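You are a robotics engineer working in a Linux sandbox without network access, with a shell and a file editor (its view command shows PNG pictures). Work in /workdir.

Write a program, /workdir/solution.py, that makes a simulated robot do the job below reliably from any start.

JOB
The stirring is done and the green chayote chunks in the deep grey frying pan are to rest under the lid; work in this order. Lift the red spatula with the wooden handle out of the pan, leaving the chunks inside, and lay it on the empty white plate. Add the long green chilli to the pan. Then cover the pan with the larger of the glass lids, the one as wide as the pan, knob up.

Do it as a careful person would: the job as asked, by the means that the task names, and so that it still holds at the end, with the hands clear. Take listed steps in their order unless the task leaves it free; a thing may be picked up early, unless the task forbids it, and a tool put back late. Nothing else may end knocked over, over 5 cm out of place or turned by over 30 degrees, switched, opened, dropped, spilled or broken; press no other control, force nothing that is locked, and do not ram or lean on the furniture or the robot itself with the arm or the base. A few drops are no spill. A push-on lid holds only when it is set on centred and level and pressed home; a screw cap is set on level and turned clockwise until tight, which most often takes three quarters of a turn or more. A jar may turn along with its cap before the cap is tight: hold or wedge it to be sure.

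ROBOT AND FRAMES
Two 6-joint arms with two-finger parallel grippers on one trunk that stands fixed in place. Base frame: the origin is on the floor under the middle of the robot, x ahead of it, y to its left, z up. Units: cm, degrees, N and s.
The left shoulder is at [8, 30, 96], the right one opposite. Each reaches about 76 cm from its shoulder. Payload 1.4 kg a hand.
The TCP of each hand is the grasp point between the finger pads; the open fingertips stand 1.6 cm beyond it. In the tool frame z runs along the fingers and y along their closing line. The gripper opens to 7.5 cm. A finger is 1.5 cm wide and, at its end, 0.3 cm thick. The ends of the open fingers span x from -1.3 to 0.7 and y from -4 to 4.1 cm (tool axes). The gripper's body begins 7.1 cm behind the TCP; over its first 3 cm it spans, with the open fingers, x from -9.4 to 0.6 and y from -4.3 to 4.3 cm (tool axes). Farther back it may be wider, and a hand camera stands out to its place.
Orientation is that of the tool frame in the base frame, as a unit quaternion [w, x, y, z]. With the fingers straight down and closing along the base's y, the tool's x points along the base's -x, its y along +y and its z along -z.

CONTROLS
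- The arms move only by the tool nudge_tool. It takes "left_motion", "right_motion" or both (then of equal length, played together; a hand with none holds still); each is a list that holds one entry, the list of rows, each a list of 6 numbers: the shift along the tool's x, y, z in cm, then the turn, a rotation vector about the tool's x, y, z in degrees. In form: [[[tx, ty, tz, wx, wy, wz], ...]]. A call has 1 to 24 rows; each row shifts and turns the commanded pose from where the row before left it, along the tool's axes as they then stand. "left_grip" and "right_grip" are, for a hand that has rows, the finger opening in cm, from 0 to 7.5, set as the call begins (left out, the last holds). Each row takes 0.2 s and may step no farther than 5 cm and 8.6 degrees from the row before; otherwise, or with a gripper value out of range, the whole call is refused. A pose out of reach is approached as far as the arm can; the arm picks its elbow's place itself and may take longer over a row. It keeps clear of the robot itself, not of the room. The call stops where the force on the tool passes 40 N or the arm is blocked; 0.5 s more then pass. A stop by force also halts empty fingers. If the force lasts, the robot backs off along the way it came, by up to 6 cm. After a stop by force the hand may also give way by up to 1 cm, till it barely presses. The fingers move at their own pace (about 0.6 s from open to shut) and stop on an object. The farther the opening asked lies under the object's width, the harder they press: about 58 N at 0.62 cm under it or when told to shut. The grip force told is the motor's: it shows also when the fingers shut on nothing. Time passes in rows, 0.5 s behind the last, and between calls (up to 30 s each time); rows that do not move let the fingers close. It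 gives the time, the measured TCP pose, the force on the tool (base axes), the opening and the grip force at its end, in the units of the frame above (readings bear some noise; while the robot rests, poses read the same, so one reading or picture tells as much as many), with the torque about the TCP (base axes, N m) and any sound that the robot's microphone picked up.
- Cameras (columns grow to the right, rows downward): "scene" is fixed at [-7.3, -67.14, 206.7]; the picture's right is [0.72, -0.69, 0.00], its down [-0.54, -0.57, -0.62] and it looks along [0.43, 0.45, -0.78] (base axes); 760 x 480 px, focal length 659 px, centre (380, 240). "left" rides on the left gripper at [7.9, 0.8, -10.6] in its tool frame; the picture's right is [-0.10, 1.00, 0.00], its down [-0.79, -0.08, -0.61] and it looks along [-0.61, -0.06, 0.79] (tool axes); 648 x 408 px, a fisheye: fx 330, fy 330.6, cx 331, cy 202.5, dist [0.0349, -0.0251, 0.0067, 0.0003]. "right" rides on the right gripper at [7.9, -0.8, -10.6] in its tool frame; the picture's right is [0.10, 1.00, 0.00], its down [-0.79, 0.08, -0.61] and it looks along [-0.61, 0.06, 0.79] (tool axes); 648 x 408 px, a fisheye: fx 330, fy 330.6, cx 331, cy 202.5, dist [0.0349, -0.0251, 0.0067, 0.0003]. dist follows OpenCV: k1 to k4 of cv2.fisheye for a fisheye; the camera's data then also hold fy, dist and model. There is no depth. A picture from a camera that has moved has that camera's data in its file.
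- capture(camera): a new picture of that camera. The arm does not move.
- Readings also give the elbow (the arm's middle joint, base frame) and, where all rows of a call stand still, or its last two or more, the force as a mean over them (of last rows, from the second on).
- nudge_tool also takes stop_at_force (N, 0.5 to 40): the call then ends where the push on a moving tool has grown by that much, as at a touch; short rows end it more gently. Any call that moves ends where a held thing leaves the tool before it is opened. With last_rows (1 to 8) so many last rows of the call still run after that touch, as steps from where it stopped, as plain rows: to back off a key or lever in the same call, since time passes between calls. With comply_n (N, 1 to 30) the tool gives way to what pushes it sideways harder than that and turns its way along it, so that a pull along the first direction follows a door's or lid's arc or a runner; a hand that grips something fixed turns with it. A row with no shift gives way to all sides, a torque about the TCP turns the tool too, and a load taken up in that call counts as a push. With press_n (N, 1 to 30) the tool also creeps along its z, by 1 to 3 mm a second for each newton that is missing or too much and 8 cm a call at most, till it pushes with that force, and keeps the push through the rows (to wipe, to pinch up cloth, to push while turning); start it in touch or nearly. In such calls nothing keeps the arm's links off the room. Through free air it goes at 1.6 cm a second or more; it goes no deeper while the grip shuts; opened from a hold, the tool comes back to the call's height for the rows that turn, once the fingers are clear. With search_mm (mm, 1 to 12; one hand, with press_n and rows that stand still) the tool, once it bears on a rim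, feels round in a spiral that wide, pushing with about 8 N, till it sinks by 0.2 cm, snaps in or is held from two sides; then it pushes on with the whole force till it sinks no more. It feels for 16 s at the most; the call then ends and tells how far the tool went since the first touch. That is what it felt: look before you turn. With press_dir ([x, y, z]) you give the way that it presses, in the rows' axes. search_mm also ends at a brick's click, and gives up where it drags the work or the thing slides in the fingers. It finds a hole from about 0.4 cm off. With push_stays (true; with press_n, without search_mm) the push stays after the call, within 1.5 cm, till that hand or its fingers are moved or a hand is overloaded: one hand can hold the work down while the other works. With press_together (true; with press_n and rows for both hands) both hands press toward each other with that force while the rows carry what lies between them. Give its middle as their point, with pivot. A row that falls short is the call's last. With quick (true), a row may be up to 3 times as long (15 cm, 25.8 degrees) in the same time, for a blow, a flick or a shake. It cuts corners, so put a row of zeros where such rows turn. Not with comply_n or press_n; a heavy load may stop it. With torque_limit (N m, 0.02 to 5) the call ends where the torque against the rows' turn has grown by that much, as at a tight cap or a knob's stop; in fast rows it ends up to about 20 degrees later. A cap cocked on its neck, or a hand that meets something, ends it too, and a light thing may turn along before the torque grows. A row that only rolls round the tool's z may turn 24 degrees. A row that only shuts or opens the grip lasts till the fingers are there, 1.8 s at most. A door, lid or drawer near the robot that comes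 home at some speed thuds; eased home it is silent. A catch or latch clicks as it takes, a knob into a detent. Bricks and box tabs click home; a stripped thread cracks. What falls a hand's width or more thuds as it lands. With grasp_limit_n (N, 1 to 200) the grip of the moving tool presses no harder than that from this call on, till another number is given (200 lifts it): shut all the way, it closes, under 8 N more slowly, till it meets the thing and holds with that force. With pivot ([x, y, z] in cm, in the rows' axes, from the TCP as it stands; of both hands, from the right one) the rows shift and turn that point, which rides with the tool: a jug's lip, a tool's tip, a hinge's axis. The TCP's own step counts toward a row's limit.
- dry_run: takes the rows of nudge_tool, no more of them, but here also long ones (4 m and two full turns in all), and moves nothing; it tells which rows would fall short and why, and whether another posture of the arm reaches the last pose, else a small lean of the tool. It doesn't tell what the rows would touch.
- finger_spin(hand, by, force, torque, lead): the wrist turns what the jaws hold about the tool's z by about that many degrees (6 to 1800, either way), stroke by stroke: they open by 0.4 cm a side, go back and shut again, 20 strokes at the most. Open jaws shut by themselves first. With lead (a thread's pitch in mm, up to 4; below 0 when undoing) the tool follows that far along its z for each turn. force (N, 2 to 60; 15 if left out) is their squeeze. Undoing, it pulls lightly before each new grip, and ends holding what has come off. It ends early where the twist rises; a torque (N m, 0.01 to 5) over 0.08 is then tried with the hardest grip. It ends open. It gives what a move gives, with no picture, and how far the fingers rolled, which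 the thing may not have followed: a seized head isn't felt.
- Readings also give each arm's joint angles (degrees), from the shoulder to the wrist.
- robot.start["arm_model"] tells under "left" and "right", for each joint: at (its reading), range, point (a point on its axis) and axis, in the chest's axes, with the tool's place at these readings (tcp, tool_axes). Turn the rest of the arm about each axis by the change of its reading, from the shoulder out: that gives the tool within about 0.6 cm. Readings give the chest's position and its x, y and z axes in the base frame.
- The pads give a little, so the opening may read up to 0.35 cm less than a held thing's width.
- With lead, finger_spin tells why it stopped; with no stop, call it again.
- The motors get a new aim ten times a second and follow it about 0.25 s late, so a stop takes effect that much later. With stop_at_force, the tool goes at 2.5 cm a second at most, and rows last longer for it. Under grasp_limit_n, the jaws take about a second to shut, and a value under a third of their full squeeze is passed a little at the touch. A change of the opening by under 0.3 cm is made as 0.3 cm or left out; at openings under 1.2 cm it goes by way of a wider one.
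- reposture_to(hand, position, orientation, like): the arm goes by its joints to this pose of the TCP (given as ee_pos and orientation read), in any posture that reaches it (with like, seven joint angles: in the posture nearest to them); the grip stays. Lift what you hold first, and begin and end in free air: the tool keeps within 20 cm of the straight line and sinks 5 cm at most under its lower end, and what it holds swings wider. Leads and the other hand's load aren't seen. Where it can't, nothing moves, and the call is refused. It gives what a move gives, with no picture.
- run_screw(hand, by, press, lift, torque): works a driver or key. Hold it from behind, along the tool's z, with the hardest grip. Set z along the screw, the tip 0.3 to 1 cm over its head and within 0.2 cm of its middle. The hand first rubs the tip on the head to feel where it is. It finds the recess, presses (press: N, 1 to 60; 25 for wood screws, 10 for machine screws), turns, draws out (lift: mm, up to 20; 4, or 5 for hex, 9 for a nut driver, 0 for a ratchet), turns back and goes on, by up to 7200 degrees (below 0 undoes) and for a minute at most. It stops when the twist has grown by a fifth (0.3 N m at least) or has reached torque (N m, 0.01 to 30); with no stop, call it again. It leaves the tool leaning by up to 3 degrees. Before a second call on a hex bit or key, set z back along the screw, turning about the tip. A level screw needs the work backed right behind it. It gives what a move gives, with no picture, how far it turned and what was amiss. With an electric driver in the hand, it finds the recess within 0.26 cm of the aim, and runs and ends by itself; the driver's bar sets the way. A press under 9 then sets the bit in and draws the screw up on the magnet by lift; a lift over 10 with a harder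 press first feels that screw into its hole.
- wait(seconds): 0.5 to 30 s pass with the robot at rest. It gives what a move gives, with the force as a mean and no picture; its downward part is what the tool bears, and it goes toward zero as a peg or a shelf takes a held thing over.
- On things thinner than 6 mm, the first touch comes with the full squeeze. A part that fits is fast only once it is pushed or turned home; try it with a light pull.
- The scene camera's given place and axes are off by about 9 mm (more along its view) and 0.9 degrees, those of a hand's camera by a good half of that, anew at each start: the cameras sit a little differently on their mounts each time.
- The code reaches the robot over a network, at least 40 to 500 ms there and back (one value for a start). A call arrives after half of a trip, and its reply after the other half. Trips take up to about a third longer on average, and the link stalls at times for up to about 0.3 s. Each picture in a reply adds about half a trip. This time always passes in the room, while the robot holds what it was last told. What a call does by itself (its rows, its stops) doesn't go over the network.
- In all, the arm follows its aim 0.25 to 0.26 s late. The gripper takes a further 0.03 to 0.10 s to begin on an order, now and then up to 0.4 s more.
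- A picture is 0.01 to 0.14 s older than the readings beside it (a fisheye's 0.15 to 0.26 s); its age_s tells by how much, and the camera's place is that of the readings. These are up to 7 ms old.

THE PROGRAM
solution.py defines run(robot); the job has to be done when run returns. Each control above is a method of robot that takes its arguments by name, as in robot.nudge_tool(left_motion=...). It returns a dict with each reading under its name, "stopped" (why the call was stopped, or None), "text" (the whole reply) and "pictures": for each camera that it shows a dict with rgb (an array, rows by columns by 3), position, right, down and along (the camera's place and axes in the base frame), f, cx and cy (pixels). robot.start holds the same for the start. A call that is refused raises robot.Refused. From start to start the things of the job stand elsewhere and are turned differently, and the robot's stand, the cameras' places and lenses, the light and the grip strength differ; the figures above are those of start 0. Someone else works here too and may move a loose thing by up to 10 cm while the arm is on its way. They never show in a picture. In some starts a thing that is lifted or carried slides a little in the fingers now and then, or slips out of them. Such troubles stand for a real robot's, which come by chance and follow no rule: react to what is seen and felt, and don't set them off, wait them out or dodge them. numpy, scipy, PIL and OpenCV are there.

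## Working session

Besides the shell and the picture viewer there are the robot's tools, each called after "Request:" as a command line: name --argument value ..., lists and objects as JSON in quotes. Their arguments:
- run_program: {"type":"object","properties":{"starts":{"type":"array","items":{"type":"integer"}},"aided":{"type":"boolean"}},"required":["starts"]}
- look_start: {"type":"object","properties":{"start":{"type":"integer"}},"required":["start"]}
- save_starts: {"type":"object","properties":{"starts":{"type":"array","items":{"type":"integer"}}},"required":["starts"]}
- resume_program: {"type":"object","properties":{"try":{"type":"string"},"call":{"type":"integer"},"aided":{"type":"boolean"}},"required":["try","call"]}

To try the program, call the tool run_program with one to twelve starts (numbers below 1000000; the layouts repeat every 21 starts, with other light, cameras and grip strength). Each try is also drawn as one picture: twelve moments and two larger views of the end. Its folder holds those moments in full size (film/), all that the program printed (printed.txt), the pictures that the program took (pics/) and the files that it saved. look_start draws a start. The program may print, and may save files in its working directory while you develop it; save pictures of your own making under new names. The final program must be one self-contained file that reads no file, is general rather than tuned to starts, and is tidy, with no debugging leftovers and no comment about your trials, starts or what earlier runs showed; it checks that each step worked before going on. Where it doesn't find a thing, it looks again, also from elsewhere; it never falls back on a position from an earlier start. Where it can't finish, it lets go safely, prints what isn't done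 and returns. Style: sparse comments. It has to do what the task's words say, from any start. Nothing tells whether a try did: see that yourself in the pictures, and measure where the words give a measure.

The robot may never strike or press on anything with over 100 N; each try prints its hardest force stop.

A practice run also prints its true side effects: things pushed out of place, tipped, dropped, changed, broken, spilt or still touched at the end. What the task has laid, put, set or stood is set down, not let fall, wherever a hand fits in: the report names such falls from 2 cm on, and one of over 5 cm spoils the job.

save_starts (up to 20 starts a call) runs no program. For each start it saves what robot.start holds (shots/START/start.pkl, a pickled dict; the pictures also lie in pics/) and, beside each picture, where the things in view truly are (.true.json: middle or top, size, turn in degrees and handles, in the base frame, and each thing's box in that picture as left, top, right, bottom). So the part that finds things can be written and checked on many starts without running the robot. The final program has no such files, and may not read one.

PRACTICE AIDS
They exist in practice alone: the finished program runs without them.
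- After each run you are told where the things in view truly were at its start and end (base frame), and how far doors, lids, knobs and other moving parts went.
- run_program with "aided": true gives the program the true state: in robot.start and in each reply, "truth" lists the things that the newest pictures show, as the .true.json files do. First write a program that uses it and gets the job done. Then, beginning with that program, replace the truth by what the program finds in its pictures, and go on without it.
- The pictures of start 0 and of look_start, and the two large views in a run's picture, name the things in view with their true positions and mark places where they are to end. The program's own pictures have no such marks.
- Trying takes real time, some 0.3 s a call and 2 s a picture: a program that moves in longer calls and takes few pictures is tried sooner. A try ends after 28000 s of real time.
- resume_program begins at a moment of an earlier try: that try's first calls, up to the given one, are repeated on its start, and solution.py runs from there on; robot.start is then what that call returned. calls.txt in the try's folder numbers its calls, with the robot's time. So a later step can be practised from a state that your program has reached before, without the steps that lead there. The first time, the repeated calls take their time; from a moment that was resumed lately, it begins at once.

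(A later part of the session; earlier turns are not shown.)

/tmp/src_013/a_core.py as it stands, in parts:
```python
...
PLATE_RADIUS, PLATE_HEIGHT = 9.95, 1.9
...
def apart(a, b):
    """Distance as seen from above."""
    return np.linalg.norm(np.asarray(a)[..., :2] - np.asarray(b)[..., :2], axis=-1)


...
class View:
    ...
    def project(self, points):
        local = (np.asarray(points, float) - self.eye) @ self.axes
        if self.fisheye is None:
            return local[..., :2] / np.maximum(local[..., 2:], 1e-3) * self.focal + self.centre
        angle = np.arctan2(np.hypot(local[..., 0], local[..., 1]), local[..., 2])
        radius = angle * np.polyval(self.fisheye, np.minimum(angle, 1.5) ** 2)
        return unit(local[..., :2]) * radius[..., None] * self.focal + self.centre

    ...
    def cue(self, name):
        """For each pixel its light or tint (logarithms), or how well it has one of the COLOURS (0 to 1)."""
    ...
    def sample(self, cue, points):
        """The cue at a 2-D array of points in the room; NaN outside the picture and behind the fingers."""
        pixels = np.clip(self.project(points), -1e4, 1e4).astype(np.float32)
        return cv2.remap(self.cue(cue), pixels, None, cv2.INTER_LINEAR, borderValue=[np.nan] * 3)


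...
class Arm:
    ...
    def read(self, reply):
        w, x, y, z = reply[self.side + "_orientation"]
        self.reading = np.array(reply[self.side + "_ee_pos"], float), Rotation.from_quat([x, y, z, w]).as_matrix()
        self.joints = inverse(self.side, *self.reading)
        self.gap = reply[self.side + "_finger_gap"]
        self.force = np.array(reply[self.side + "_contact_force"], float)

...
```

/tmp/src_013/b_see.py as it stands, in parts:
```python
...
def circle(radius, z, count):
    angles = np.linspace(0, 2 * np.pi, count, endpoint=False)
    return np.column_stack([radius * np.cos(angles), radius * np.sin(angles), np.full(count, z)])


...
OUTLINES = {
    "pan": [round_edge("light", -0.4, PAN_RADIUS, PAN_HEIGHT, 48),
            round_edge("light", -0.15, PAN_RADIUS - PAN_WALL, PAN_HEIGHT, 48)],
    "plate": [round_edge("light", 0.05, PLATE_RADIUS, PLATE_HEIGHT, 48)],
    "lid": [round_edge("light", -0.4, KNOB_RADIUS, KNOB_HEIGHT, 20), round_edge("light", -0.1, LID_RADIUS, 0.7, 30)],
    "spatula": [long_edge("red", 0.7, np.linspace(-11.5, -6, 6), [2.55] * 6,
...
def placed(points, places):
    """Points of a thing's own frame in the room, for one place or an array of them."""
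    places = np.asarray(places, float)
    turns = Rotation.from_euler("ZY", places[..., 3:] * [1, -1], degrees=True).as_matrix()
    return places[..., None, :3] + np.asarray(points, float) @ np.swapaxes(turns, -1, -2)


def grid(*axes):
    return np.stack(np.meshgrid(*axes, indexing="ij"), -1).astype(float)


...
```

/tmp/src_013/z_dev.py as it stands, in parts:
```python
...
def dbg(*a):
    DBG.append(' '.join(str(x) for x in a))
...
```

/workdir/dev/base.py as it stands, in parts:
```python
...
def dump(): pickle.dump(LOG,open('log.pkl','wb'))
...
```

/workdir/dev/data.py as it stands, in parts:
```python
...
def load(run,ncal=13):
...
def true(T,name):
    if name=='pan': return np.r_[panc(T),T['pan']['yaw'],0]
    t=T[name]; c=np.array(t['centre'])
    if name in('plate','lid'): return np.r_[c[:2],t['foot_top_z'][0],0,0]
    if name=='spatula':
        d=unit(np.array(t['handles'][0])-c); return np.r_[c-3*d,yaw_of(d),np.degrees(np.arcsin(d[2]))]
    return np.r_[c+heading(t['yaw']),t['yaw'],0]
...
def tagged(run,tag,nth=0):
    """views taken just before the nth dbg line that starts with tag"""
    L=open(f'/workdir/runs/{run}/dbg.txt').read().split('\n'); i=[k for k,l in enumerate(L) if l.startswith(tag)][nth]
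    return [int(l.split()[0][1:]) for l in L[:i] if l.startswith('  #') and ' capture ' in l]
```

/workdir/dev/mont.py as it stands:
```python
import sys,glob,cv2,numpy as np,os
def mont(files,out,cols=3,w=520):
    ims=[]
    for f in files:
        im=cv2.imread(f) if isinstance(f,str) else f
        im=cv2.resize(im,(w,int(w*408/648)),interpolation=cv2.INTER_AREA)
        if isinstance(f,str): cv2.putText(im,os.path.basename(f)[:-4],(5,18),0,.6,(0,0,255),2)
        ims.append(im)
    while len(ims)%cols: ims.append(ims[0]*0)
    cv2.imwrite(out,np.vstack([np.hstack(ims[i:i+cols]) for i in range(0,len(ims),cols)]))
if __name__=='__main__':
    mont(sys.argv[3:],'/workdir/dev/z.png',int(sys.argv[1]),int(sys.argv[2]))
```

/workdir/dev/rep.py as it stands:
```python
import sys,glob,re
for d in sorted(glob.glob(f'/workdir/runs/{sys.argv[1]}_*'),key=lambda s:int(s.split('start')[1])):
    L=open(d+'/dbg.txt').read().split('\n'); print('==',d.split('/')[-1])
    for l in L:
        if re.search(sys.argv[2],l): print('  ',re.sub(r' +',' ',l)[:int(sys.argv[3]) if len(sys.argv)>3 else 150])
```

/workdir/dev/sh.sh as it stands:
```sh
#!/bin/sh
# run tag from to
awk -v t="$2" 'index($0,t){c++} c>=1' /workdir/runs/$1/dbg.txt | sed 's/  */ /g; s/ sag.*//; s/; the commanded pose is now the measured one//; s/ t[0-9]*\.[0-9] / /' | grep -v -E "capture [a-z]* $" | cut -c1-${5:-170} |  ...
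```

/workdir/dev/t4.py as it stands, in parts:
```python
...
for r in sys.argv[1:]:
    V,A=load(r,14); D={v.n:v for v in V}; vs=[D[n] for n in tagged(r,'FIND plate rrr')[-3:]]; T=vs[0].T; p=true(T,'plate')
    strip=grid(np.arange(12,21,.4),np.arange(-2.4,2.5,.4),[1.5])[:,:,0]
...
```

View /workdir/dev/z.png

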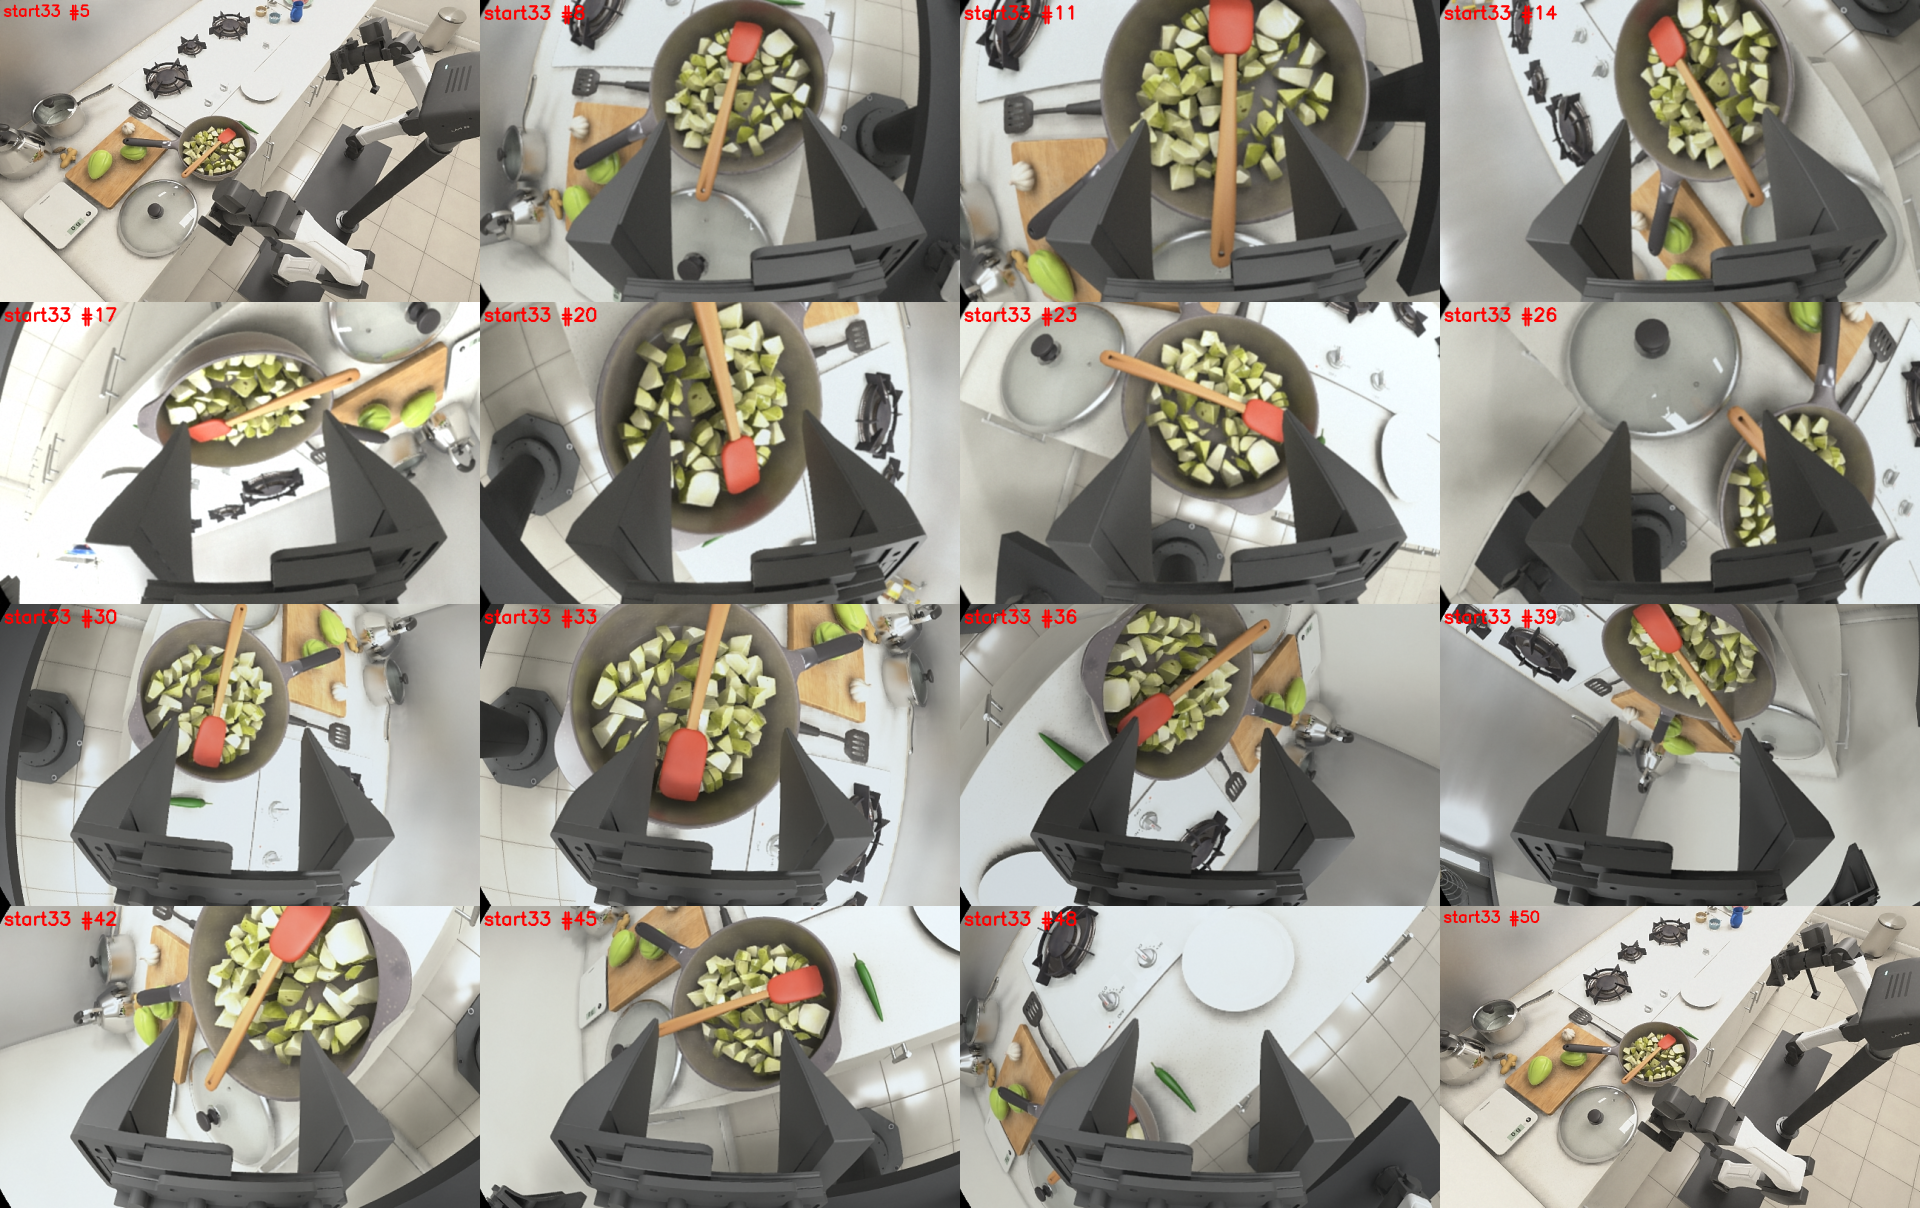

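```bash
cd /workdir && nproc && for r in 012 013 014; do python dev/rep.py $r 'FIND plate' 200 | sed 's/\[[^]]*\] score/ /; s/FIND plate//; s/lllllllrrrrrrr/S/; s/ 0\. 0\. *\]/]/' | tr -d '\n' | sed 's/==/\n/g; s/  */ /g' | cut -c1-190; done
```

```text
2

 012_start2 S 0.44 err [ 0.46 -0.85 -0.44] rrr 0.66 err [ 0.28 -0.35 -0.44] rrr 0.62 err [ 0.21 -0.17 -0.44]
 012_start6 S 0.27 err [28.55 92.68 -0.56] s 0.74 err [-0.39 -1.95 -0.56] rrr 0.52 err [ 0.17 -0.2 -0.56] rrr 0.48 err [ 0.23 -0.2 -0.56]
 012_start7 S 0.51 err [-0.02 -0.27 0.] rrr 0.59 err [ 0.05 -0.27 0.] rrr 0.53 err [ 0.05 -0.2 0.]
 012_start9 S 0.46 err [-0.14 -0.14 0.31] rrr 0.45 err [ 0.05 -0.57 0.31] rrr 0.37 err [-0.02 -0.51 0.31]
 012_start10 S 0.4 err [ 0.58 0.04 -0.12] rrr 0.54 err [ 0.45 -0.46 -0.12] rrr 0.46 err [ 0.45 -0.34 -0.12]
 012_start11 S 0.49 err [ 0.36 0.02 -0.06] rrr 0.6 err [ 0.3 -0.05 -0.06] rrr 0.58 err [ 0.36 0.08 -0.06]
 012_start12 S 0.34 err [-0.4 0.09 0.06] rrr 0.5 err [ 0.29 -0.6 0.06] rrr 0.41 err [ 0.1 -0.73 0.06]
 012_start13 S 0.48 err [-0.04 -0.29 0.06] rrr 0.48 err [-0.1 -0.35 0.06] rrr 0.43 err [-0.03 -0.29 0.06]
 012_start14 S 0.54 err [ 0.36 -0.12 0.06] rrr 0.68 err [ 0.42 -0.12 0.06] rrr 0.61 err [ 0.42 -0.06 0.06]
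 012_start15 S 0.69 err [ 0.2 -0.25 -0.06] rrr 0.73 err [ 0.27 -0.19 -0.06] rrr 0.65 err [ 0.27 -0.19 -0.06]

 013_start17 S 0.47 err [-0.12 -0.76 -0.06] rrr 0.55 err [-0.12 -0.2 -0.06] rrr 0.55 err [-0.25 -0.2 -0.06]
 013_start18 S 0.49 err [ 0.12 -0.48 -0.06] rrr 0.57 err [ 0.25 -0.48 -0.06] rrr 0.57 err [ 0.12 -0.42 -0.06]
 013_start19 S 0.46 err [ 0.19 -0.19 0.12] rrr 0.59 err [ 0.37 -0.31 0.12] rrr 0.61 err [ 0.31 -0.31 0.12]
 013_start22 S 0.49 err [ 0.39 -0.2 0.06] rrr 0.6 err [ 0.33 -0.39 0.06] r 0.26 err [ 1.77 10.86 0.06] rrr 0.54 err [ 0.33 -0.33 0.06]
 013_start25 S 0.47 err [ 0.48 -0.24 -0.12] rrr 0.51 err [ 0.36 -0.3 -0.12] rrr 0.53 err [ 0.36 -0.24 -0.12]
 013_start26 S 0.46 err [ 0.25 -0.18 -0.] rrr 0.59 err [ 0.12 -0.36 -0.] rrr 0.55 err [ 0.12 -0.3 -0.]
 013_start29 S 0.53 err [ 0.33 -0.33 0.] rrr 0.6 err [ 0.26 -0.33 0.] rrr 0.57 err [ 0.14 -0.27 0.]
 013_start37 S 0.49 err [ 0.2 -0.39 -0.] rrr 0.59 err [ 0.14 -0.52 -0.] r 0.27 err [ 1.76 9.36 -0.] rrr 0.53 err [ 0.07 -0.52 -0.]
 013_start45 S 0.49 err [ 0.21 -0.18 0.31] rrr 0.58 err [ 0.09 -0.18 0.31] rrr 0.51 err [ 0.02 -0.18 0.31]
 013_start62 S 0.47 err [ 0.04 -0.2 -0.] rrr 0.54 err [ 0.1 -0.32 -0.] rrr 0.51 err [-0.02 -0.32 -0.]

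 014_start17 S 0.5 err [-0.19 -0.76 0.] rrr 0.56 err [-0.12 -0.2 0.] rrr 0.55 err [-0.19 -0.2 0.]
 014_start21 S 0.58 err [ 0.09 -0.34 -0.06] rrr 0.59 err [ 0.15 -0.21 -0.06] rrr 0.58 err [ 0.09 -0.15 -0.06]
 014_start22 S 0.47 err [ 0.45 -0.27 0.06] rrr 0.6 err [ 0.33 -0.39 0.06] r 0.2 err [ 1.95 -1.65 0.06] rrr 0.53 err [ 0.33 -0.39 0.06]
 014_start23 S 0.51 err [ 0.15 -0.48 -0.12] rrr 0.59 err [ 0.27 -0.35 -0.12] rrr 0.61 err [ 0.27 -0.23 -0.12]
 014_start24 S 0.49 err [ 0.21 -0.11 0.19] rrr 0.58 err [ 0.27 -0.17 0.19] rrr 0.44 err [ 0.27 -0.17 0.19] rrr 0.5 err [ 0.27 -0.17 0.19] rrr 0.48 err [ 0.27 -0.11 0.19]
 014_start27 S 0.43 err [ 0.24 -0.14 0.06] rrr 0.52 err [ 0.24 -0.26 0.06] r 0.28 err [ 0.49 -0.14 0.06] rrr 0.56 err [ 0.17 -0.26 0.06]
 014_start28 S 0.57 err [-0.08 -0.27 0.12] rrr 0.51 err [ 0.05 -0.33 0.12] rrr 0.53 err [-0.01 -0.26 0.12]
 014_start30 S 0.51 err [ 0.11 -0.14 0.12] rrr 0.61 err [ 0.11 -0.45 0.12] r 0.25 err [ 8.17 11.49 0.12] rrr 0.47 err [ 0.11 -0.39 0.12]
 014_start31 S 0.48 err [ 0.45 -0.27 -0.25] rrr 0.69 err [ 0.51 -0.21 -0.25] rrr 0.58 err [ 0.51 -0.08 -0.25]
 014_start32 S 0.39 err [0.73 0.32 0.25] rrr 0.55 err [ 0.61 -0.3 0.25] rrr 0.44 err [ 0.55 -0.18 0.25]
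 014_start33 S 0.34 err [-4.33 73.72 0.12] rrr 0.26 err [ 2.36 93.9 0.12] s 0.4 err [-3.02 78.41 0.12] rrr 0.26 err [ 2.73 93.71 0.12] s 0.4 err [-2.9 78.4 0.12] rrr 0.25 err [ 2.61 94.28 0.
 014_start34 S 0.53 err [-0.23 -0.35 -0.12] rrr 0.59 err [-0.23 -0.04 -0.12] r 0.31 err [ 0.9 -0.79 -0.12] rrr 0.62 err [-0.16 -0.1 -0.12]
```

```bash
cd /workdir && cat > dev/p1.py <<'E'
import sys; sys.path.insert(0,'/workdir/dev')
from data import *
out={}
for d in sorted(glob.glob('/workdir/runs/01[234]_*')):
    run=d.split('/')[-1]
    if run in('013_start17',): continue
    V,arms=load(run,14); byn={v.n:v for v in V}
    L=open(d+'/dbg.txt').read().split('\n'); caps=[]; sets=[]
    for l in L:
        if l.startswith('  #') and ' capture ' in l: caps.append(int(l.split()[0][1:]))
        hand=[n for n in caps if byn[n].arm]
        if l.startswith('FIND plate lll'): sets+= [('S',hand[-14:]),('s',[caps[-1]])]
        elif l.startswith('FIND plate rrr') and '33' not in run: sets.append(('rrr',hand[-3:]))
        elif l.startswith('SHOWN plate'): sets.append(('r',hand[-1:]))
    T=V[0].T
    for v in V: v.cues={}
    out[run]=[(k,[byn[n] for n in ns]) for k,ns in sets]
    for a in arms.values(): a.robot=None
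pickle.dump(out,open('/tmp/plate.pkl','wb'))
ims=[]
for run in ('013_start22','013_start37','014_start30','014_start27','014_start34','014_start21','014_start24','014_start28','014_start32'):
    v=[vs[0] for k,vs in out[run] if k=='r'][0]; im=v.rgb[...,::-1].copy()
    for p in v.project(placed(OUTLINES['plate'][0][2],true(v.T,'plate'))): cv2.circle(im,tuple(np.round(p).astype(int)),1,(0,0,255),-1)
    cv2.putText(im,run,(5,25),0,.8,(0,0,255),2); ims.append(im)
mont(ims,'/workdir/dev/z.png',3,600)
E
time python dev/p1.py
```

```text
real	3m42.528s
user	4m22.531s
sys	0m8.094s
```

View /workdir/dev/z.png

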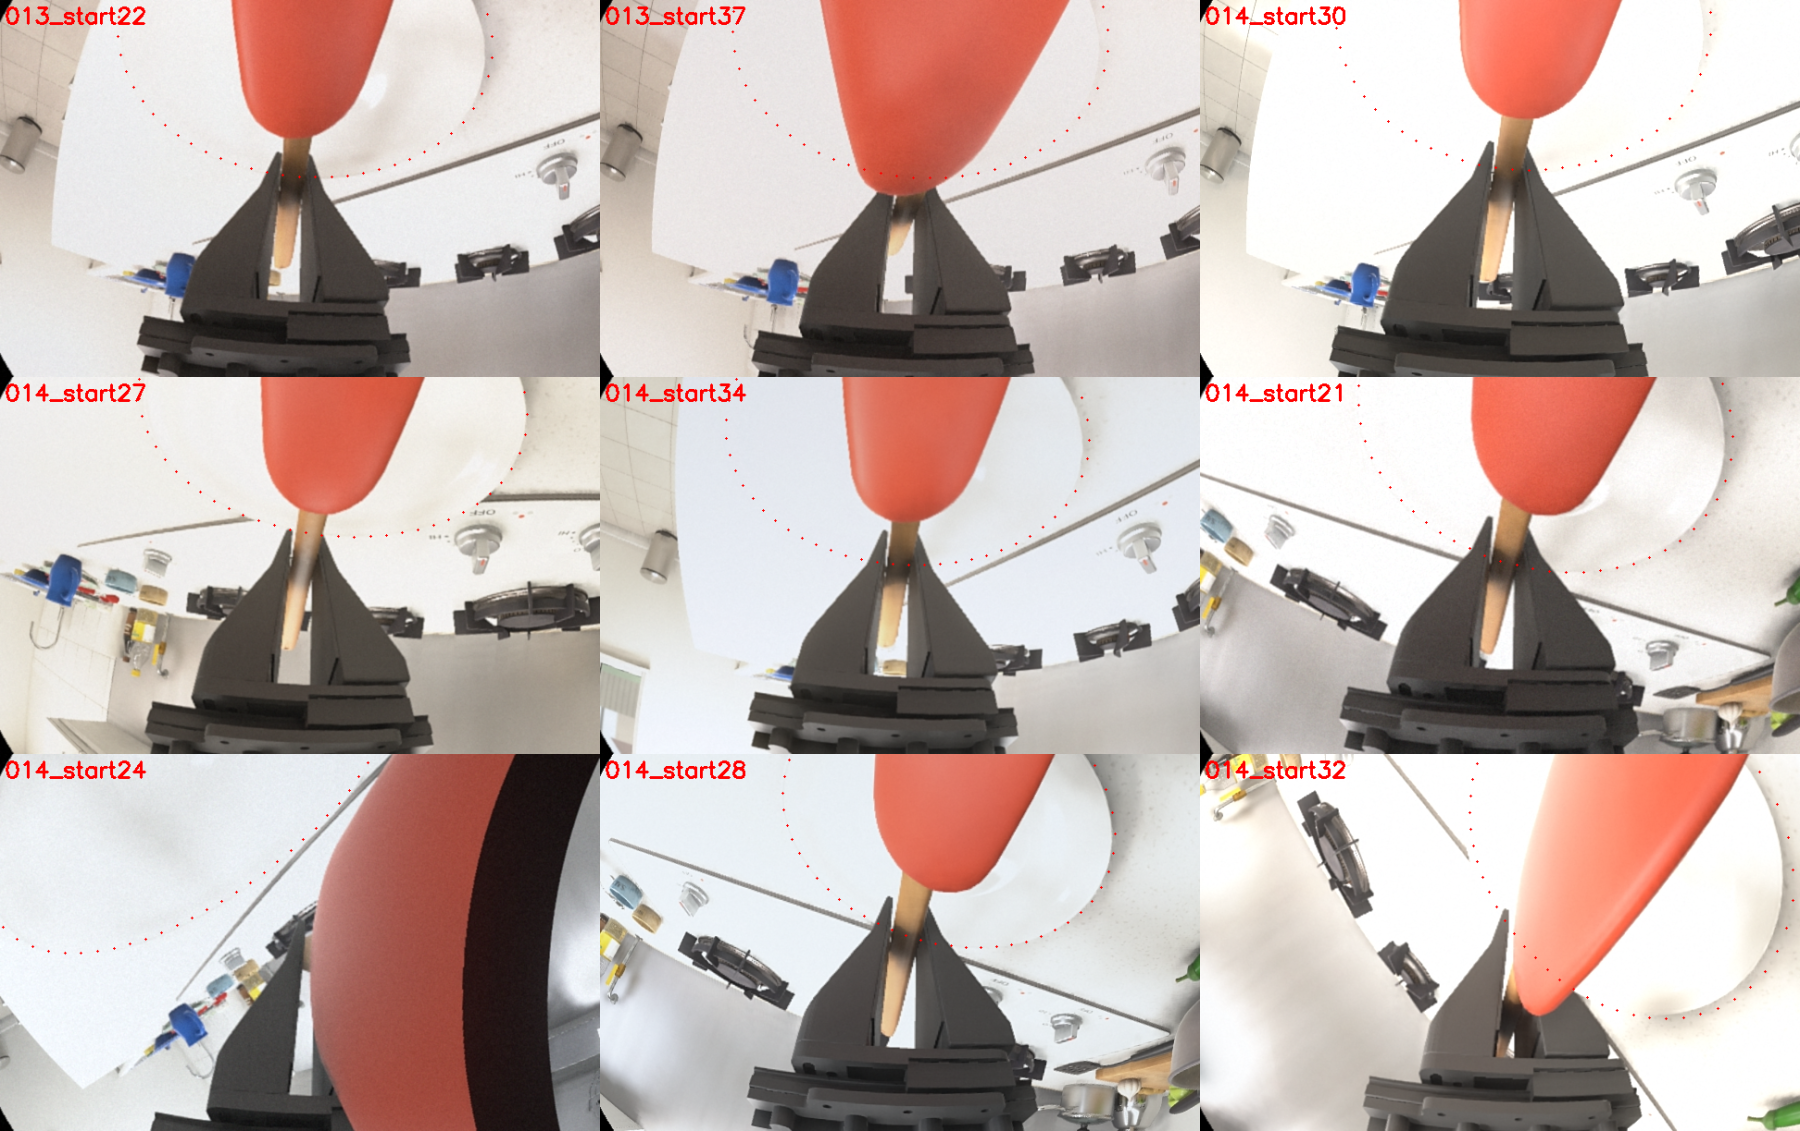

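```bash
cd /workdir && cat > dev/p2.py <<'E'
import sys; sys.path.insert(0,'/workdir/dev')
from data import *
D=pickle.load(open('/tmp/plate.pkl','rb'))
ring=circle(PLATE_RADIUS,PLATE_HEIGHT,48); nrm=circle(1,0,48)
def scores(views,places,w=0.35):
    acc={}; count=np.zeros(len(places))
    P=lambda d:places[:,None,:3]+ring+d*nrm
    for v in views:
        i,o,ii,i3,i6=[v.sample('light',P(d)) for d in(-w,w,-3*w,-3.5,-6.5)]
        ok=np.isfinite(i-o); count+=ok.sum(1)
        shade=np.take_along_axis(np.sort(i),np.isfinite(i).sum(1,keepdims=True)//2,1)
        same=lambda x,s:np.nan_to_num(1/(1+((x-shade)/s)**2),nan=1)
        top=np.nanquantile(v.cue('light'),.9)
        bright=np.clip((i-top+.45)/.25,0,1)
        col=1-np.nan_to_num(np.maximum(v.sample('red',P(w)),v.sample('red',P(3*w))))
        M={'old':np.tanh((i-o)/.05)*same(i,.15),
           'c.03':np.tanh((i-o)/.03)*same(i,.13),
           'plain':(np.tanh((i-o)/.03)*(1-np.nan_to_num(np.tanh(np.abs(ii-i)/.08))))*same(i,.13),
           'bright':np.tanh((i-o)/.03)*same(i,.13)*bright,
           'deep':np.tanh((i-o)/.03)*same(i,.13)*same(i3,.25)*same(i6,.25),
           'faint':np.tanh((i-o)/.03)*same(i,.13)/(1+((i-o)/.5)**2),
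           'b+faint':np.tanh((i-o)/.03)*same(i,.13)*bright/(1+((i-o)/.5)**2),
           'b+f.02':np.tanh((i-o)/.02)*same(i,.13)*bright/(1+((i-o)/.3)**2),
           }
        for k,m in M.items(): acc[k]=acc.get(k,0)+np.nansum(m,1)
    return {k:a/np.maximum(count,48*min(.5*len(views),1.5)) for k,a in acc.items()}
R={}
for run,sets in D.items():
    for kind,vs in sets:
        if kind not in sys.argv[1].split(','): continue
        t=true(vs[0].T,'plate'); pan=true(vs[0].T,'pan')
        if kind in'Ss': far=grid(np.arange(5,115,1.),np.arange(-60,62,1.),[90],[0],[0]).reshape(-1,5)
        else: sp=25 if kind=='rrr' else 13; far=t+grid(np.arange(-sp,sp,.6),np.arange(-sp,sp,.6),[0],[0],[0]).reshape(-1,5)
        far=far[apart(far,t)>(4 if kind!='s' else 6)]
        r=1 if kind!='s' else 3.5
        near=t+grid(np.arange(-r,r+.01,.2),np.arange(-r,r+.01,.2),[0],[0],[0]).reshape(-1,5)
        a,b=scores(vs,near),scores(vs,far)
        for k in a: R.setdefault((kind,k),[]).append((a[k].max(),b[k].max(),run))
        for v in vs: v.cues={}
for (kind,k),L in R.items():
    a=np.array([l[:2] for l in L]); d=a[:,0]-a[:,1]
    print(f'{kind:4}{k:9} true',np.sort(a[:,0])[[0,1,2,len(a)//2]],'false',np.sort(a[:,1])[[len(a)//2,-3,-2,-1]],'margin',np.sort(d)[:4],L[d.argmin()][2])
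E
(python dev/p2.py S > /tmp/a.txt &) ; time python dev/p2.py s,r,rrr; sleep 100; cat /tmp/a.txt
```

```text
s   old       true [0.46 0.48 0.48 0.85] false [0.39 0.48 0.49 0.52] margin [0.04 0.08 0.08 0.09] 014_start30
s   c.03      true [0.48 0.49 0.52 0.94] false [0.46 0.56 0.56 0.59] margin [-0.04 -0.01 -0.    0.01] 014_start30
s   plain     true [0.44 0.46 0.47 0.88] false [0.38 0.42 0.43 0.44] margin [0.06 0.07 0.07 0.09] 014_start33
s   bright    true [0.48 0.49 0.52 0.94] false [0.36 0.4  0.41 0.44] margin [0.08 0.09 0.12 0.14] 013_start18
s   deep      true [0.48 0.49 0.52 0.93] false [0.4  0.45 0.48 0.49] margin [0.06 0.07 0.08 0.1 ] 013_start26
s   faint     true [0.42 0.43 0.46 0.83] false [0.46 0.55 0.55 0.58] margin [-0.12 -0.07 -0.06 -0.04] 013_start25
s   b+faint   true [0.42 0.43 0.46 0.83] false [0.34 0.38 0.39 0.4 ] margin [0.06 0.09 0.09 0.11] 014_start33
s   b+f.02    true [0.39 0.42 0.46 0.78] false [0.37 0.44 0.45 0.45] margin [-0.03  0.02  0.04  0.04] 014_start33
rrr old       true [0.42 0.43 0.44 0.57] false [0.3  0.38 0.39 0.41] margin [0.11 0.11 0.11 0.12] 012_start12
rrr c.03      true [0.45 0.47 0.47 0.62] false [0.33 0.41 0.42 0.44] margin [0.09 0.12 0.12 0.14] 012_start12
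rrr plain     true [0.39 0.42 0.43 0.54] false [0.25 0.31 0.32 0.32] margin [0.14 0.15 0.15 0.2 ] 012_start12
rrr bright    true [0.45 0.47 0.47 0.62] false [0.32 0.41 0.41 0.43] margin [0.09 0.14 0.14 0.15] 012_start12
rrr deep      true [0.33 0.39 0.39 0.56] false [0.32 0.4  0.4  0.41] margin [-0.03  0.06  0.1   0.1 ] 012_start12
rrr faint     true [0.34 0.39 0.41 0.51] false [0.31 0.38 0.38 0.42] margin [-0.01  0.05  0.07  0.09] 012_start12
rrr b+faint   true [0.34 0.39 0.41 0.51] false [0.3  0.39 0.39 0.4 ] margin [-0.01  0.07  0.09  0.09] 012_start12
rrr b+f.02    true [0.28 0.36 0.38 0.47] false [0.32 0.4  0.41 0.43] margin [-0.09  0.03  0.04  0.05] 012_start12
r   old       true [0.11 0.11 0.19 0.43] false [0.3  0.35 0.42 0.45] margin [-0.15 -0.13 -0.07 -0.07] 014_start30
r   c.03      true [0.13 0.15 0.21 0.43] false [0.32 0.36 0.44 0.48] margin [-0.14 -0.1  -0.09 -0.07] 014_start30
r   plain     true [0.13 0.14 0.19 0.4 ] false [0.25 0.31 0.33 0.4 ] margin [-0.11 -0.08 -0.04  0.  ] 014_start30
r   bright    true [0.13 0.15 0.21 0.43] false [0.33 0.36 0.44 0.48] margin [-0.14 -0.1  -0.09 -0.08] 014_start30
r   deep      true [0.02 0.04 0.04 0.21] false [0.3  0.35 0.41 0.45] margin [-0.26 -0.24 -0.24 -0.24] 014_start23
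r   faint     true [0.13 0.15 0.2  0.4 ] false [0.26 0.3  0.32 0.33] margin [-0.1  -0.08 -0.06 -0.  ] 014_start30
r   b+faint   true [0.13 0.15 0.2  0.4 ] false [0.26 0.3  0.32 0.33] margin [-0.1  -0.08 -0.05 -0.  ] 014_start30
r   b+f.02    true [0.16 0.19 0.21 0.41] false [0.27 0.35 0.36 0.36] margin [-0.16 -0.05 -0.02 -0.02] 014_start22
real	1m27.849s
user	1m10.355s
sys	0m8.007s
```

```bash
cd /workdir && sh dev/sh.sh 014_start24 'CHOOSE spatula' 1 400 230 | sed 's/| chayote[^|]*//' | grep -v -E '^ #[0-9]+ [lr][0-9]+ \[[^|]*g 7\.[45][0-9]* 0 $' | awk '/> move_chilli/{skip=1} /> move_lid/{skip=0} !skip' | head -130
```

```text
CHOOSE spatula [58.27 -2.25 96.3 ] ylr [ 90. 33. -24.] [ 26. 52. 40. 55. 69. -68.]
 #71 r8 [53.72, -3.03, 104.67] F [-5 -2 -2] g 3.79 0 
SHOWN spatula True [0.12 0.94] 0.89
 #74 r5 [57.94, -3.45, 99.48] F [5 3 2] g 3.79 0 
SHOWN spatula True [0.19 0.38] 0.87
 #77 r5 [58.89, -2.62, 95.74] F [-10 -5 -4] g 3.79 0 
 #78 r1 [58.78, -2.48, 95.6] F [-8 -4 -2] g 3.79 0 
REACH_FOR spatula [58.41 -2.23 96.18] [ 0.14 0.02 -0.12]
> take spatula
 #79 r7 [58.77, -2.43, 95.73] F [-1 0 0] g 1.44 5 | spatula [58.0, 0.3, 97.0] y-89 t11 z93.6
 #80 r4 [58.46, -2.61, 97.37] F [1 0 1] g 1.34 7 | spatula [57.5, 0.1, 98.5] y-87 t8 z95.6
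CARRY [-0.15 -0.1 -0.36]
 #81 r7 [54.24, -2.51, 102.6] F [-1 0 -3] g 1.33 6 | spatula [53.4, 0.3, 103.7] y-87 t8 z100.9
 #82 r2 [53.85, -2.59, 103.87] F [-1 -1 -2] g 1.34 6 | spatula [53.0, 0.2, 105.0] y-87 t8 z102.3
CARRY [-0.22 -0. -0.29]
CHOOSE spatula [ 57.38 -40.38 92.59] ylr [ -6. 22. -13.] [ -7. 54. 40. 66. 100. -9.]
 #83 r24 [52.29, -23.74, 104.48] F [1 0 0] g 0.0 44 stopped in row 17 (right hand): the held thing left the tool | spatula [59.0, -23.0, 95.9] y-127 t150 z89.6
EXC carry Mishap('stopped in row 17 (right hand): the held thing left the tool')
EXC move_spatula Mishap('stopped in row 17 (right hand): the held thing left the tool')
> recover
> let_go
 #84 r1 [52.29, -23.74, 104.48] F [1 0 1] g 0.0 45 
 #85 r5 [52.29, -23.73, 104.48] F [ 0 0 -1] g 2.2 0 
> move_spatula
FIND plate rrr [ 57.38 -40.38 90.19 0. 0. ] score 0.44 err [ 0.27 -0.17 0.19 0. 0. ]
FIND spatula rrr [ 57.63 -25.35 94.74 53.25 17. ] score 0.68 err [ 0.33 -0.06 -0.22 -0.16 -1.18]
CHOOSE spatula [ 57.82 -25.1 94.74] ylr [53. 45. 0.] [ -2. 40. 64. 49. 53. -49.]
 #107 r11 [57.61, -24.8, 103.72] F [-5 1 -2] g 3.79 0 
SHOWN spatula True [0.94 1.07] 0.85
 #110 r4 [57.27, -26.01, 96.21] F [ 9 -1 2] g 3.79 0 
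SHOWN spatula True [0.94 1.38] 0.69
 #113 r4 [58.15, -25.08, 94.81] F [ 3 -2 1] g 3.79 0 
 #114 r1 [58.15, -24.94, 94.7] F [ 4 -1 3] g 3.79 0 
 #115 r1 [58.07, -24.84, 94.52] F [-1 0 0] g 3.79 0 
REACH_FOR spatula [ 57.82 -25.07 94.96] [0. 0.02 0.22]
> take spatula
 #116 r7 [58.11, -24.85, 94.52] F [ 2 -1 2] g 1.11 21 | spatula [59.2, -23.1, 95.9] y-127 t150 z89.7
 #117 r4 [57.81, -24.88, 95.79] F [ 2 -1 0] g 1.11 22 | spatula [58.9, -23.1, 97.0] y-127 t149 z91.0
CARRY [-0.24 -0.02 -0.53]
 #118 r6 [57.93, -24.95, 102.77] F [0 0 0] g 0.0 0 stopped in row 6 (right hand): the held thing left the tool | spatula [59.6, -23.2, 91.2] y-136 t145 z88.8 | chilli [54.8, -22.0, 91.1] y11 t11 z89.1
EXC carry Mishap('stopped in row 6 (right hand): the held thing left the tool')
EXC move_spatula Mishap('stopped in row 6 (right hand): the held thing left the tool')
> recover
> let_go
 #119 r1 [57.93, -24.95, 102.76] F [ 0 1 -1] g 0.0 0 
 #120 r5 [57.94, -24.97, 102.77] F [0 0 0] g 2.2 0 
> move_spatula
FIND plate rrr [ 57.38 -40.38 90.19 0. 0. ] score 0.5 err [ 0.27 -0.17 0.19 0. 0. ]
FIND spatula rrr [ 57.63 -25.16 91.55 41.67 -7.05] score 0.61 err [ 0.2 0.11 0.28 -1.91 -5.71]
CHOOSE spatula [ 57.84 -24.97 91.79] ylr [42. 39. 0.] [ 0. 40. 70. 42. 65. -37.]
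 #142 r11 [57.84, -25.21, 103.45] F [9 0 5] g 3.79 0 
SHOWN spatula False [-0.25 -0.07] 0.63
FIND spatula rrr [ 57.68 -25.34 91.31 44.25 -3. ] score 0.6 err [ 0.25 -0.07 0.04 0.67 -1.66]
CHOOSE spatula [ 57.89 -25.13 91.76] ylr [44. 42. 0.] [ -1. 39. 73. 39. 61. -39.]
 #154 r11 [57.75, -25.29, 103.22] F [-6 1 -3] g 3.79 0 
 #155 r5 [57.22, -25.63, 93.75] F [11 -1 1] g 3.79 0 
 #156 r4 [58.34, -25.3, 92.28] F [ 0 -1 2] g 3.79 0 
 #157 r2 [58.16, -24.88, 91.62] F [-6 1 0] g 3.79 0 
 #158 r1 [58.04, -24.83, 91.08] F [-5 0 -1] g 3.79 0 | chilli [54.4, -20.9, 90.9] y8 t65 z89.5
REACH_FOR spatula [ 57.8 -25. 91.59] [-0.09 0.13 -0.17]
> take spatula
 #159 r7 [58.15, -24.53, 91.36] F [0 0 2] g 0.59 25 | spatula [59.5, -22.9, 91.9] y-136 t94 z88.5 | chilli [54.6, -21.3, 90.9] y8 t44 z89.3
 #160 r4 [57.76, -24.97, 92.17] F [ 1 1 -1] g 0.62 22 | spatula [59.1, -23.2, 92.5] y-135 t92 z88.4
CARRY [-0.35 -0.01 -1.1 ]
 #161 r8 [57.93, -24.94, 102.76] F [-7 0 -4] g 0.6 23 | spatula [59.2, -23.2, 102.9] y-135 t90 z98.1
CARRY [-0.08 0.02 0.01]
CHOOSE spatula [ 57.38 -40.38 93.39] ylr [-50. 45. 40.] [-14. 23. 108. -6. 92. 49.]
 #162 r24 [57.61, -37.81, 101.08] F [2 0 0] g 0.6 22 | spatula [59.1, -39.1, 102.2] y145 t125 z99.3
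 #163 r4 [57.62, -39.79, 101.17] F [2 0 0] g 0.6 22 | spatula [58.8, -41.5, 102.2] y134 t130 z98.7
CARRY [ 0.01 0.12 -0.85]
 #164 r4 [57.51, -39.83, 97.82] F [1 0 2] g 0.6 22 | spatula [58.7, -41.6, 98.9] y134 t130 z95.7
CARRY [-0.16 0.09 0.7 ]
SHOWN plate True [0. 0.81] 0.32
PLATE_HAS_MOVED False
> lower
 #167 r6 [57.66, -39.93, 93.92] F [0 0 2] g 0.6 22 | spatula [58.8, -41.6, 95.0] y134 t130 z91.8
 #168 r3 [57.64, -39.91, 92.95] F [ 0 -1 2] g 0.6 22 | spatula [58.8, -41.6, 94.1] y134 t130 z90.8
 #169 r2 [57.79, -40.01, 92.25] F [ 0 -1 1] g 0.6 22 | spatula [58.9, -41.8, 93.4] y133 t130 z90.2
> let_go
 #170 r2 [57.79, -39.95, 92.2] F [-1 0 0] g 0.6 22 | spatula [58.9, -41.8, 93.3] y133 t131 z90.2
 #171 r5 [57.77, -39.92, 92.17] F [-3 1 -2] g 2.8 0 | spatula [58.7, -41.9, 92.5] y132 t169 z91.3
> spatula_on_plate
 #172 r8 [57.75, -39.85, 103.24] F [-1 0 -3] g 2.8 0 | spatula [58.7, -41.8, 92.4] y130 t179 z91.4
FIND spatula rrr [ 57.1 -39.62 92.44 310.11 0.75] score 0.87 err [ 0.34 -0.11 0.11 -0.2 -0.57]
FIND plate rrr [ 57.38 -40.31 90.19 0. 0. ] score 0.48 err [ 0.27 -0.11 0.19 0. 0. ]
> move_lid
 #225 l5 [49.19, 38.55, 112.88] F [0 0 1] g 7.5 0 the left forearm leant on something, up to 10 N stops so far: 1 stopped in row 5 (left hand): the arm was blocked 
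EXC move_lid Mishap('stopped in row 5 (left hand): the arm was blocked')
> recover
 #226 l20 [27.12, 32.98, 117.67] F [1 3 6] g 7.5 0 stops so far: 1 
> move_lid
 #227 l19 [49.25, 31.35, 118.42] F [-6 -4 -8] g 7.5 0 stops so far: 1 
 #230 l5 [49.17, 38.53, 112.97] F [-2 -6 0] g 7.5 0 stops so far: 1 
 #233 l9 [49.49, 24.78, 113.57] F [7 1 6] g 7.5 0 stops so far: 1 
FIND lid lll [59.45 30.11 89.8 0. 0. ] score 0.43 err [ 0.45 0.11 -0.2 0. 0. ]
CHOOSE lid [58.57 30.11 95.51] ylr [ 0. 54. 0.] [ 0. 21. 100. 5. 90. -2.]
 #236 l15 [58.53, 29.84, 103.19] F [ 9 -1 4] g 7.5 0 stops so far: 1 
SHOWN lid True [0. 0.] 0.33
 #239 l4 [56.97, 29.93, 98.02] F [6 0 3] g 7.5 0 stops so far: 1 
SHOWN lid True [0.25 0.06] 0.45
 #242 l4 [58.32, 29.94, 96.05] F [-3 0 0] g 7.5 0 stops so far: 1 
 #243 l1 [58.35, 29.96, 95.5] F [-5 -1 -1] g 7.5 0 stops so far: 1 
REACH_FOR lid [58.36 30.06 95.51] [-0.21 -0.05 0. ]
> take lid
 #244 l7 [58.4, 30.14, 95.55] F [-1 0 2] g 4.49 58 stops so far: 1 
 #245 l9 [58.47, 30.12, 95.76] F [-2 -1 -6] g 4.49 58 stops so far: 1 
 #246 l4 [58.19, 30.08, 96.36] F [ -3 0 -10] g 4.49 58 stops so far: 1 | lid [58.6, 29.9, 94.2] y-90 t2 z90.0
CARRY [-0.36 0.07 -1.14]
 #247 l10 [58.51, 30.01, 105.57] F [ 2 0 -10] g 4.49 58 stops so far: 1 | lid [59.0, 29.8, 103.4] y-90 t2 z99.1
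 #248 l2 [58.45, 30.03, 106.22] F [ 9 -1 -6] g 4.49 57 stops so far: 1 | lid [58.9, 29.8, 104.0] y-90 t1 z99.9
CARRY [ 0.02 0.02 -0.67]
 #249 l18 [57.22, -2.31, 108.08] F [ -9 4 -12] g 4.49 58 stops so far: 1 | lid [57.6, -2.8, 105.8] y-122 t1 z101.8
 #250 l1 [57.46, -2.53, 107.72] F [ 4 -2 -4] g 4.49 58 stops so far: 1 | lid [57.9, -3.0, 105.4] y-122 t1 z101.5
CARRY [-0.01 0.17 0.77]
PAN_HAS_MOVED False [58.19 -3.19 90.19 36. 0. ]
> lower
 #252 l7 [57.65, -2.82, 104.82] F [11 -7 -1] g 4.49 57 stops so far: 1 | lid [57.9, -3.2, 102.3] y-123 t2 z98.2
 #253 l3 [57.48, -2.7, 104.87] F [-10 7 -14] g 4.49 58 stops so far: 1 | lid [57.8, -3.1, 102.5] y-123 t1 z98.5
 #254 l3 [57.58, -2.77, 104.51] F [ 5 -2 -6] g 4.49 58 stops so far: 1 | lid [57.9, -3.2, 102.1] y-123 t1 z98.1
 #255 l3 [57.59, -2.79, 104.34] F [ 9 -6 -3] g 4.49 58 stops so far: 1 | lid [58.0, -3.2, 101.9] y-123 t0 z98.1
 #256 l5 [57.67, -2.9, 104.23] F [ 8 -5 -3] g 4.49 58 stops so far: 1 | lid [58.1, -3.4, 101.8] y-123 t1 z97.8
> let_go
 #257 l11 [57.57, -2.54, 103.38] F [ 4 -3 2] g 4.49 58 stops so far: 1 | lid [58.0, -3.0, 101.2] y-122 t0 z97.5
 #258 l5 [57.58, -2.5, 103.33] F [0 0 1] g 6.71 0 stops so far: 1 
> lid_on_pan
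 #259 l4 [56.61, -2.23, 109.47] F [-5 3 -1] g 6.71 0 stops so far: 1 
 #260 l18 [44.78, 2.36, 122.32] F [ 4 -6 6] g 7.5 0 stops so far: 1 
 #263 l6 [50.98, 9.24, 119.91] F [-9 1 -9] g 7.5 0 stops so far: 1 
 #266 l11 [42.0, -6.1, 117.26] F [-1 11 -6] g 7.5 0 stops so far: 1 
FIND lid lll [58.75 -3.07 97.63 0. 0. ] score 0.37 err [ 0.75 -0.07 0.13 0. 0. ]
```

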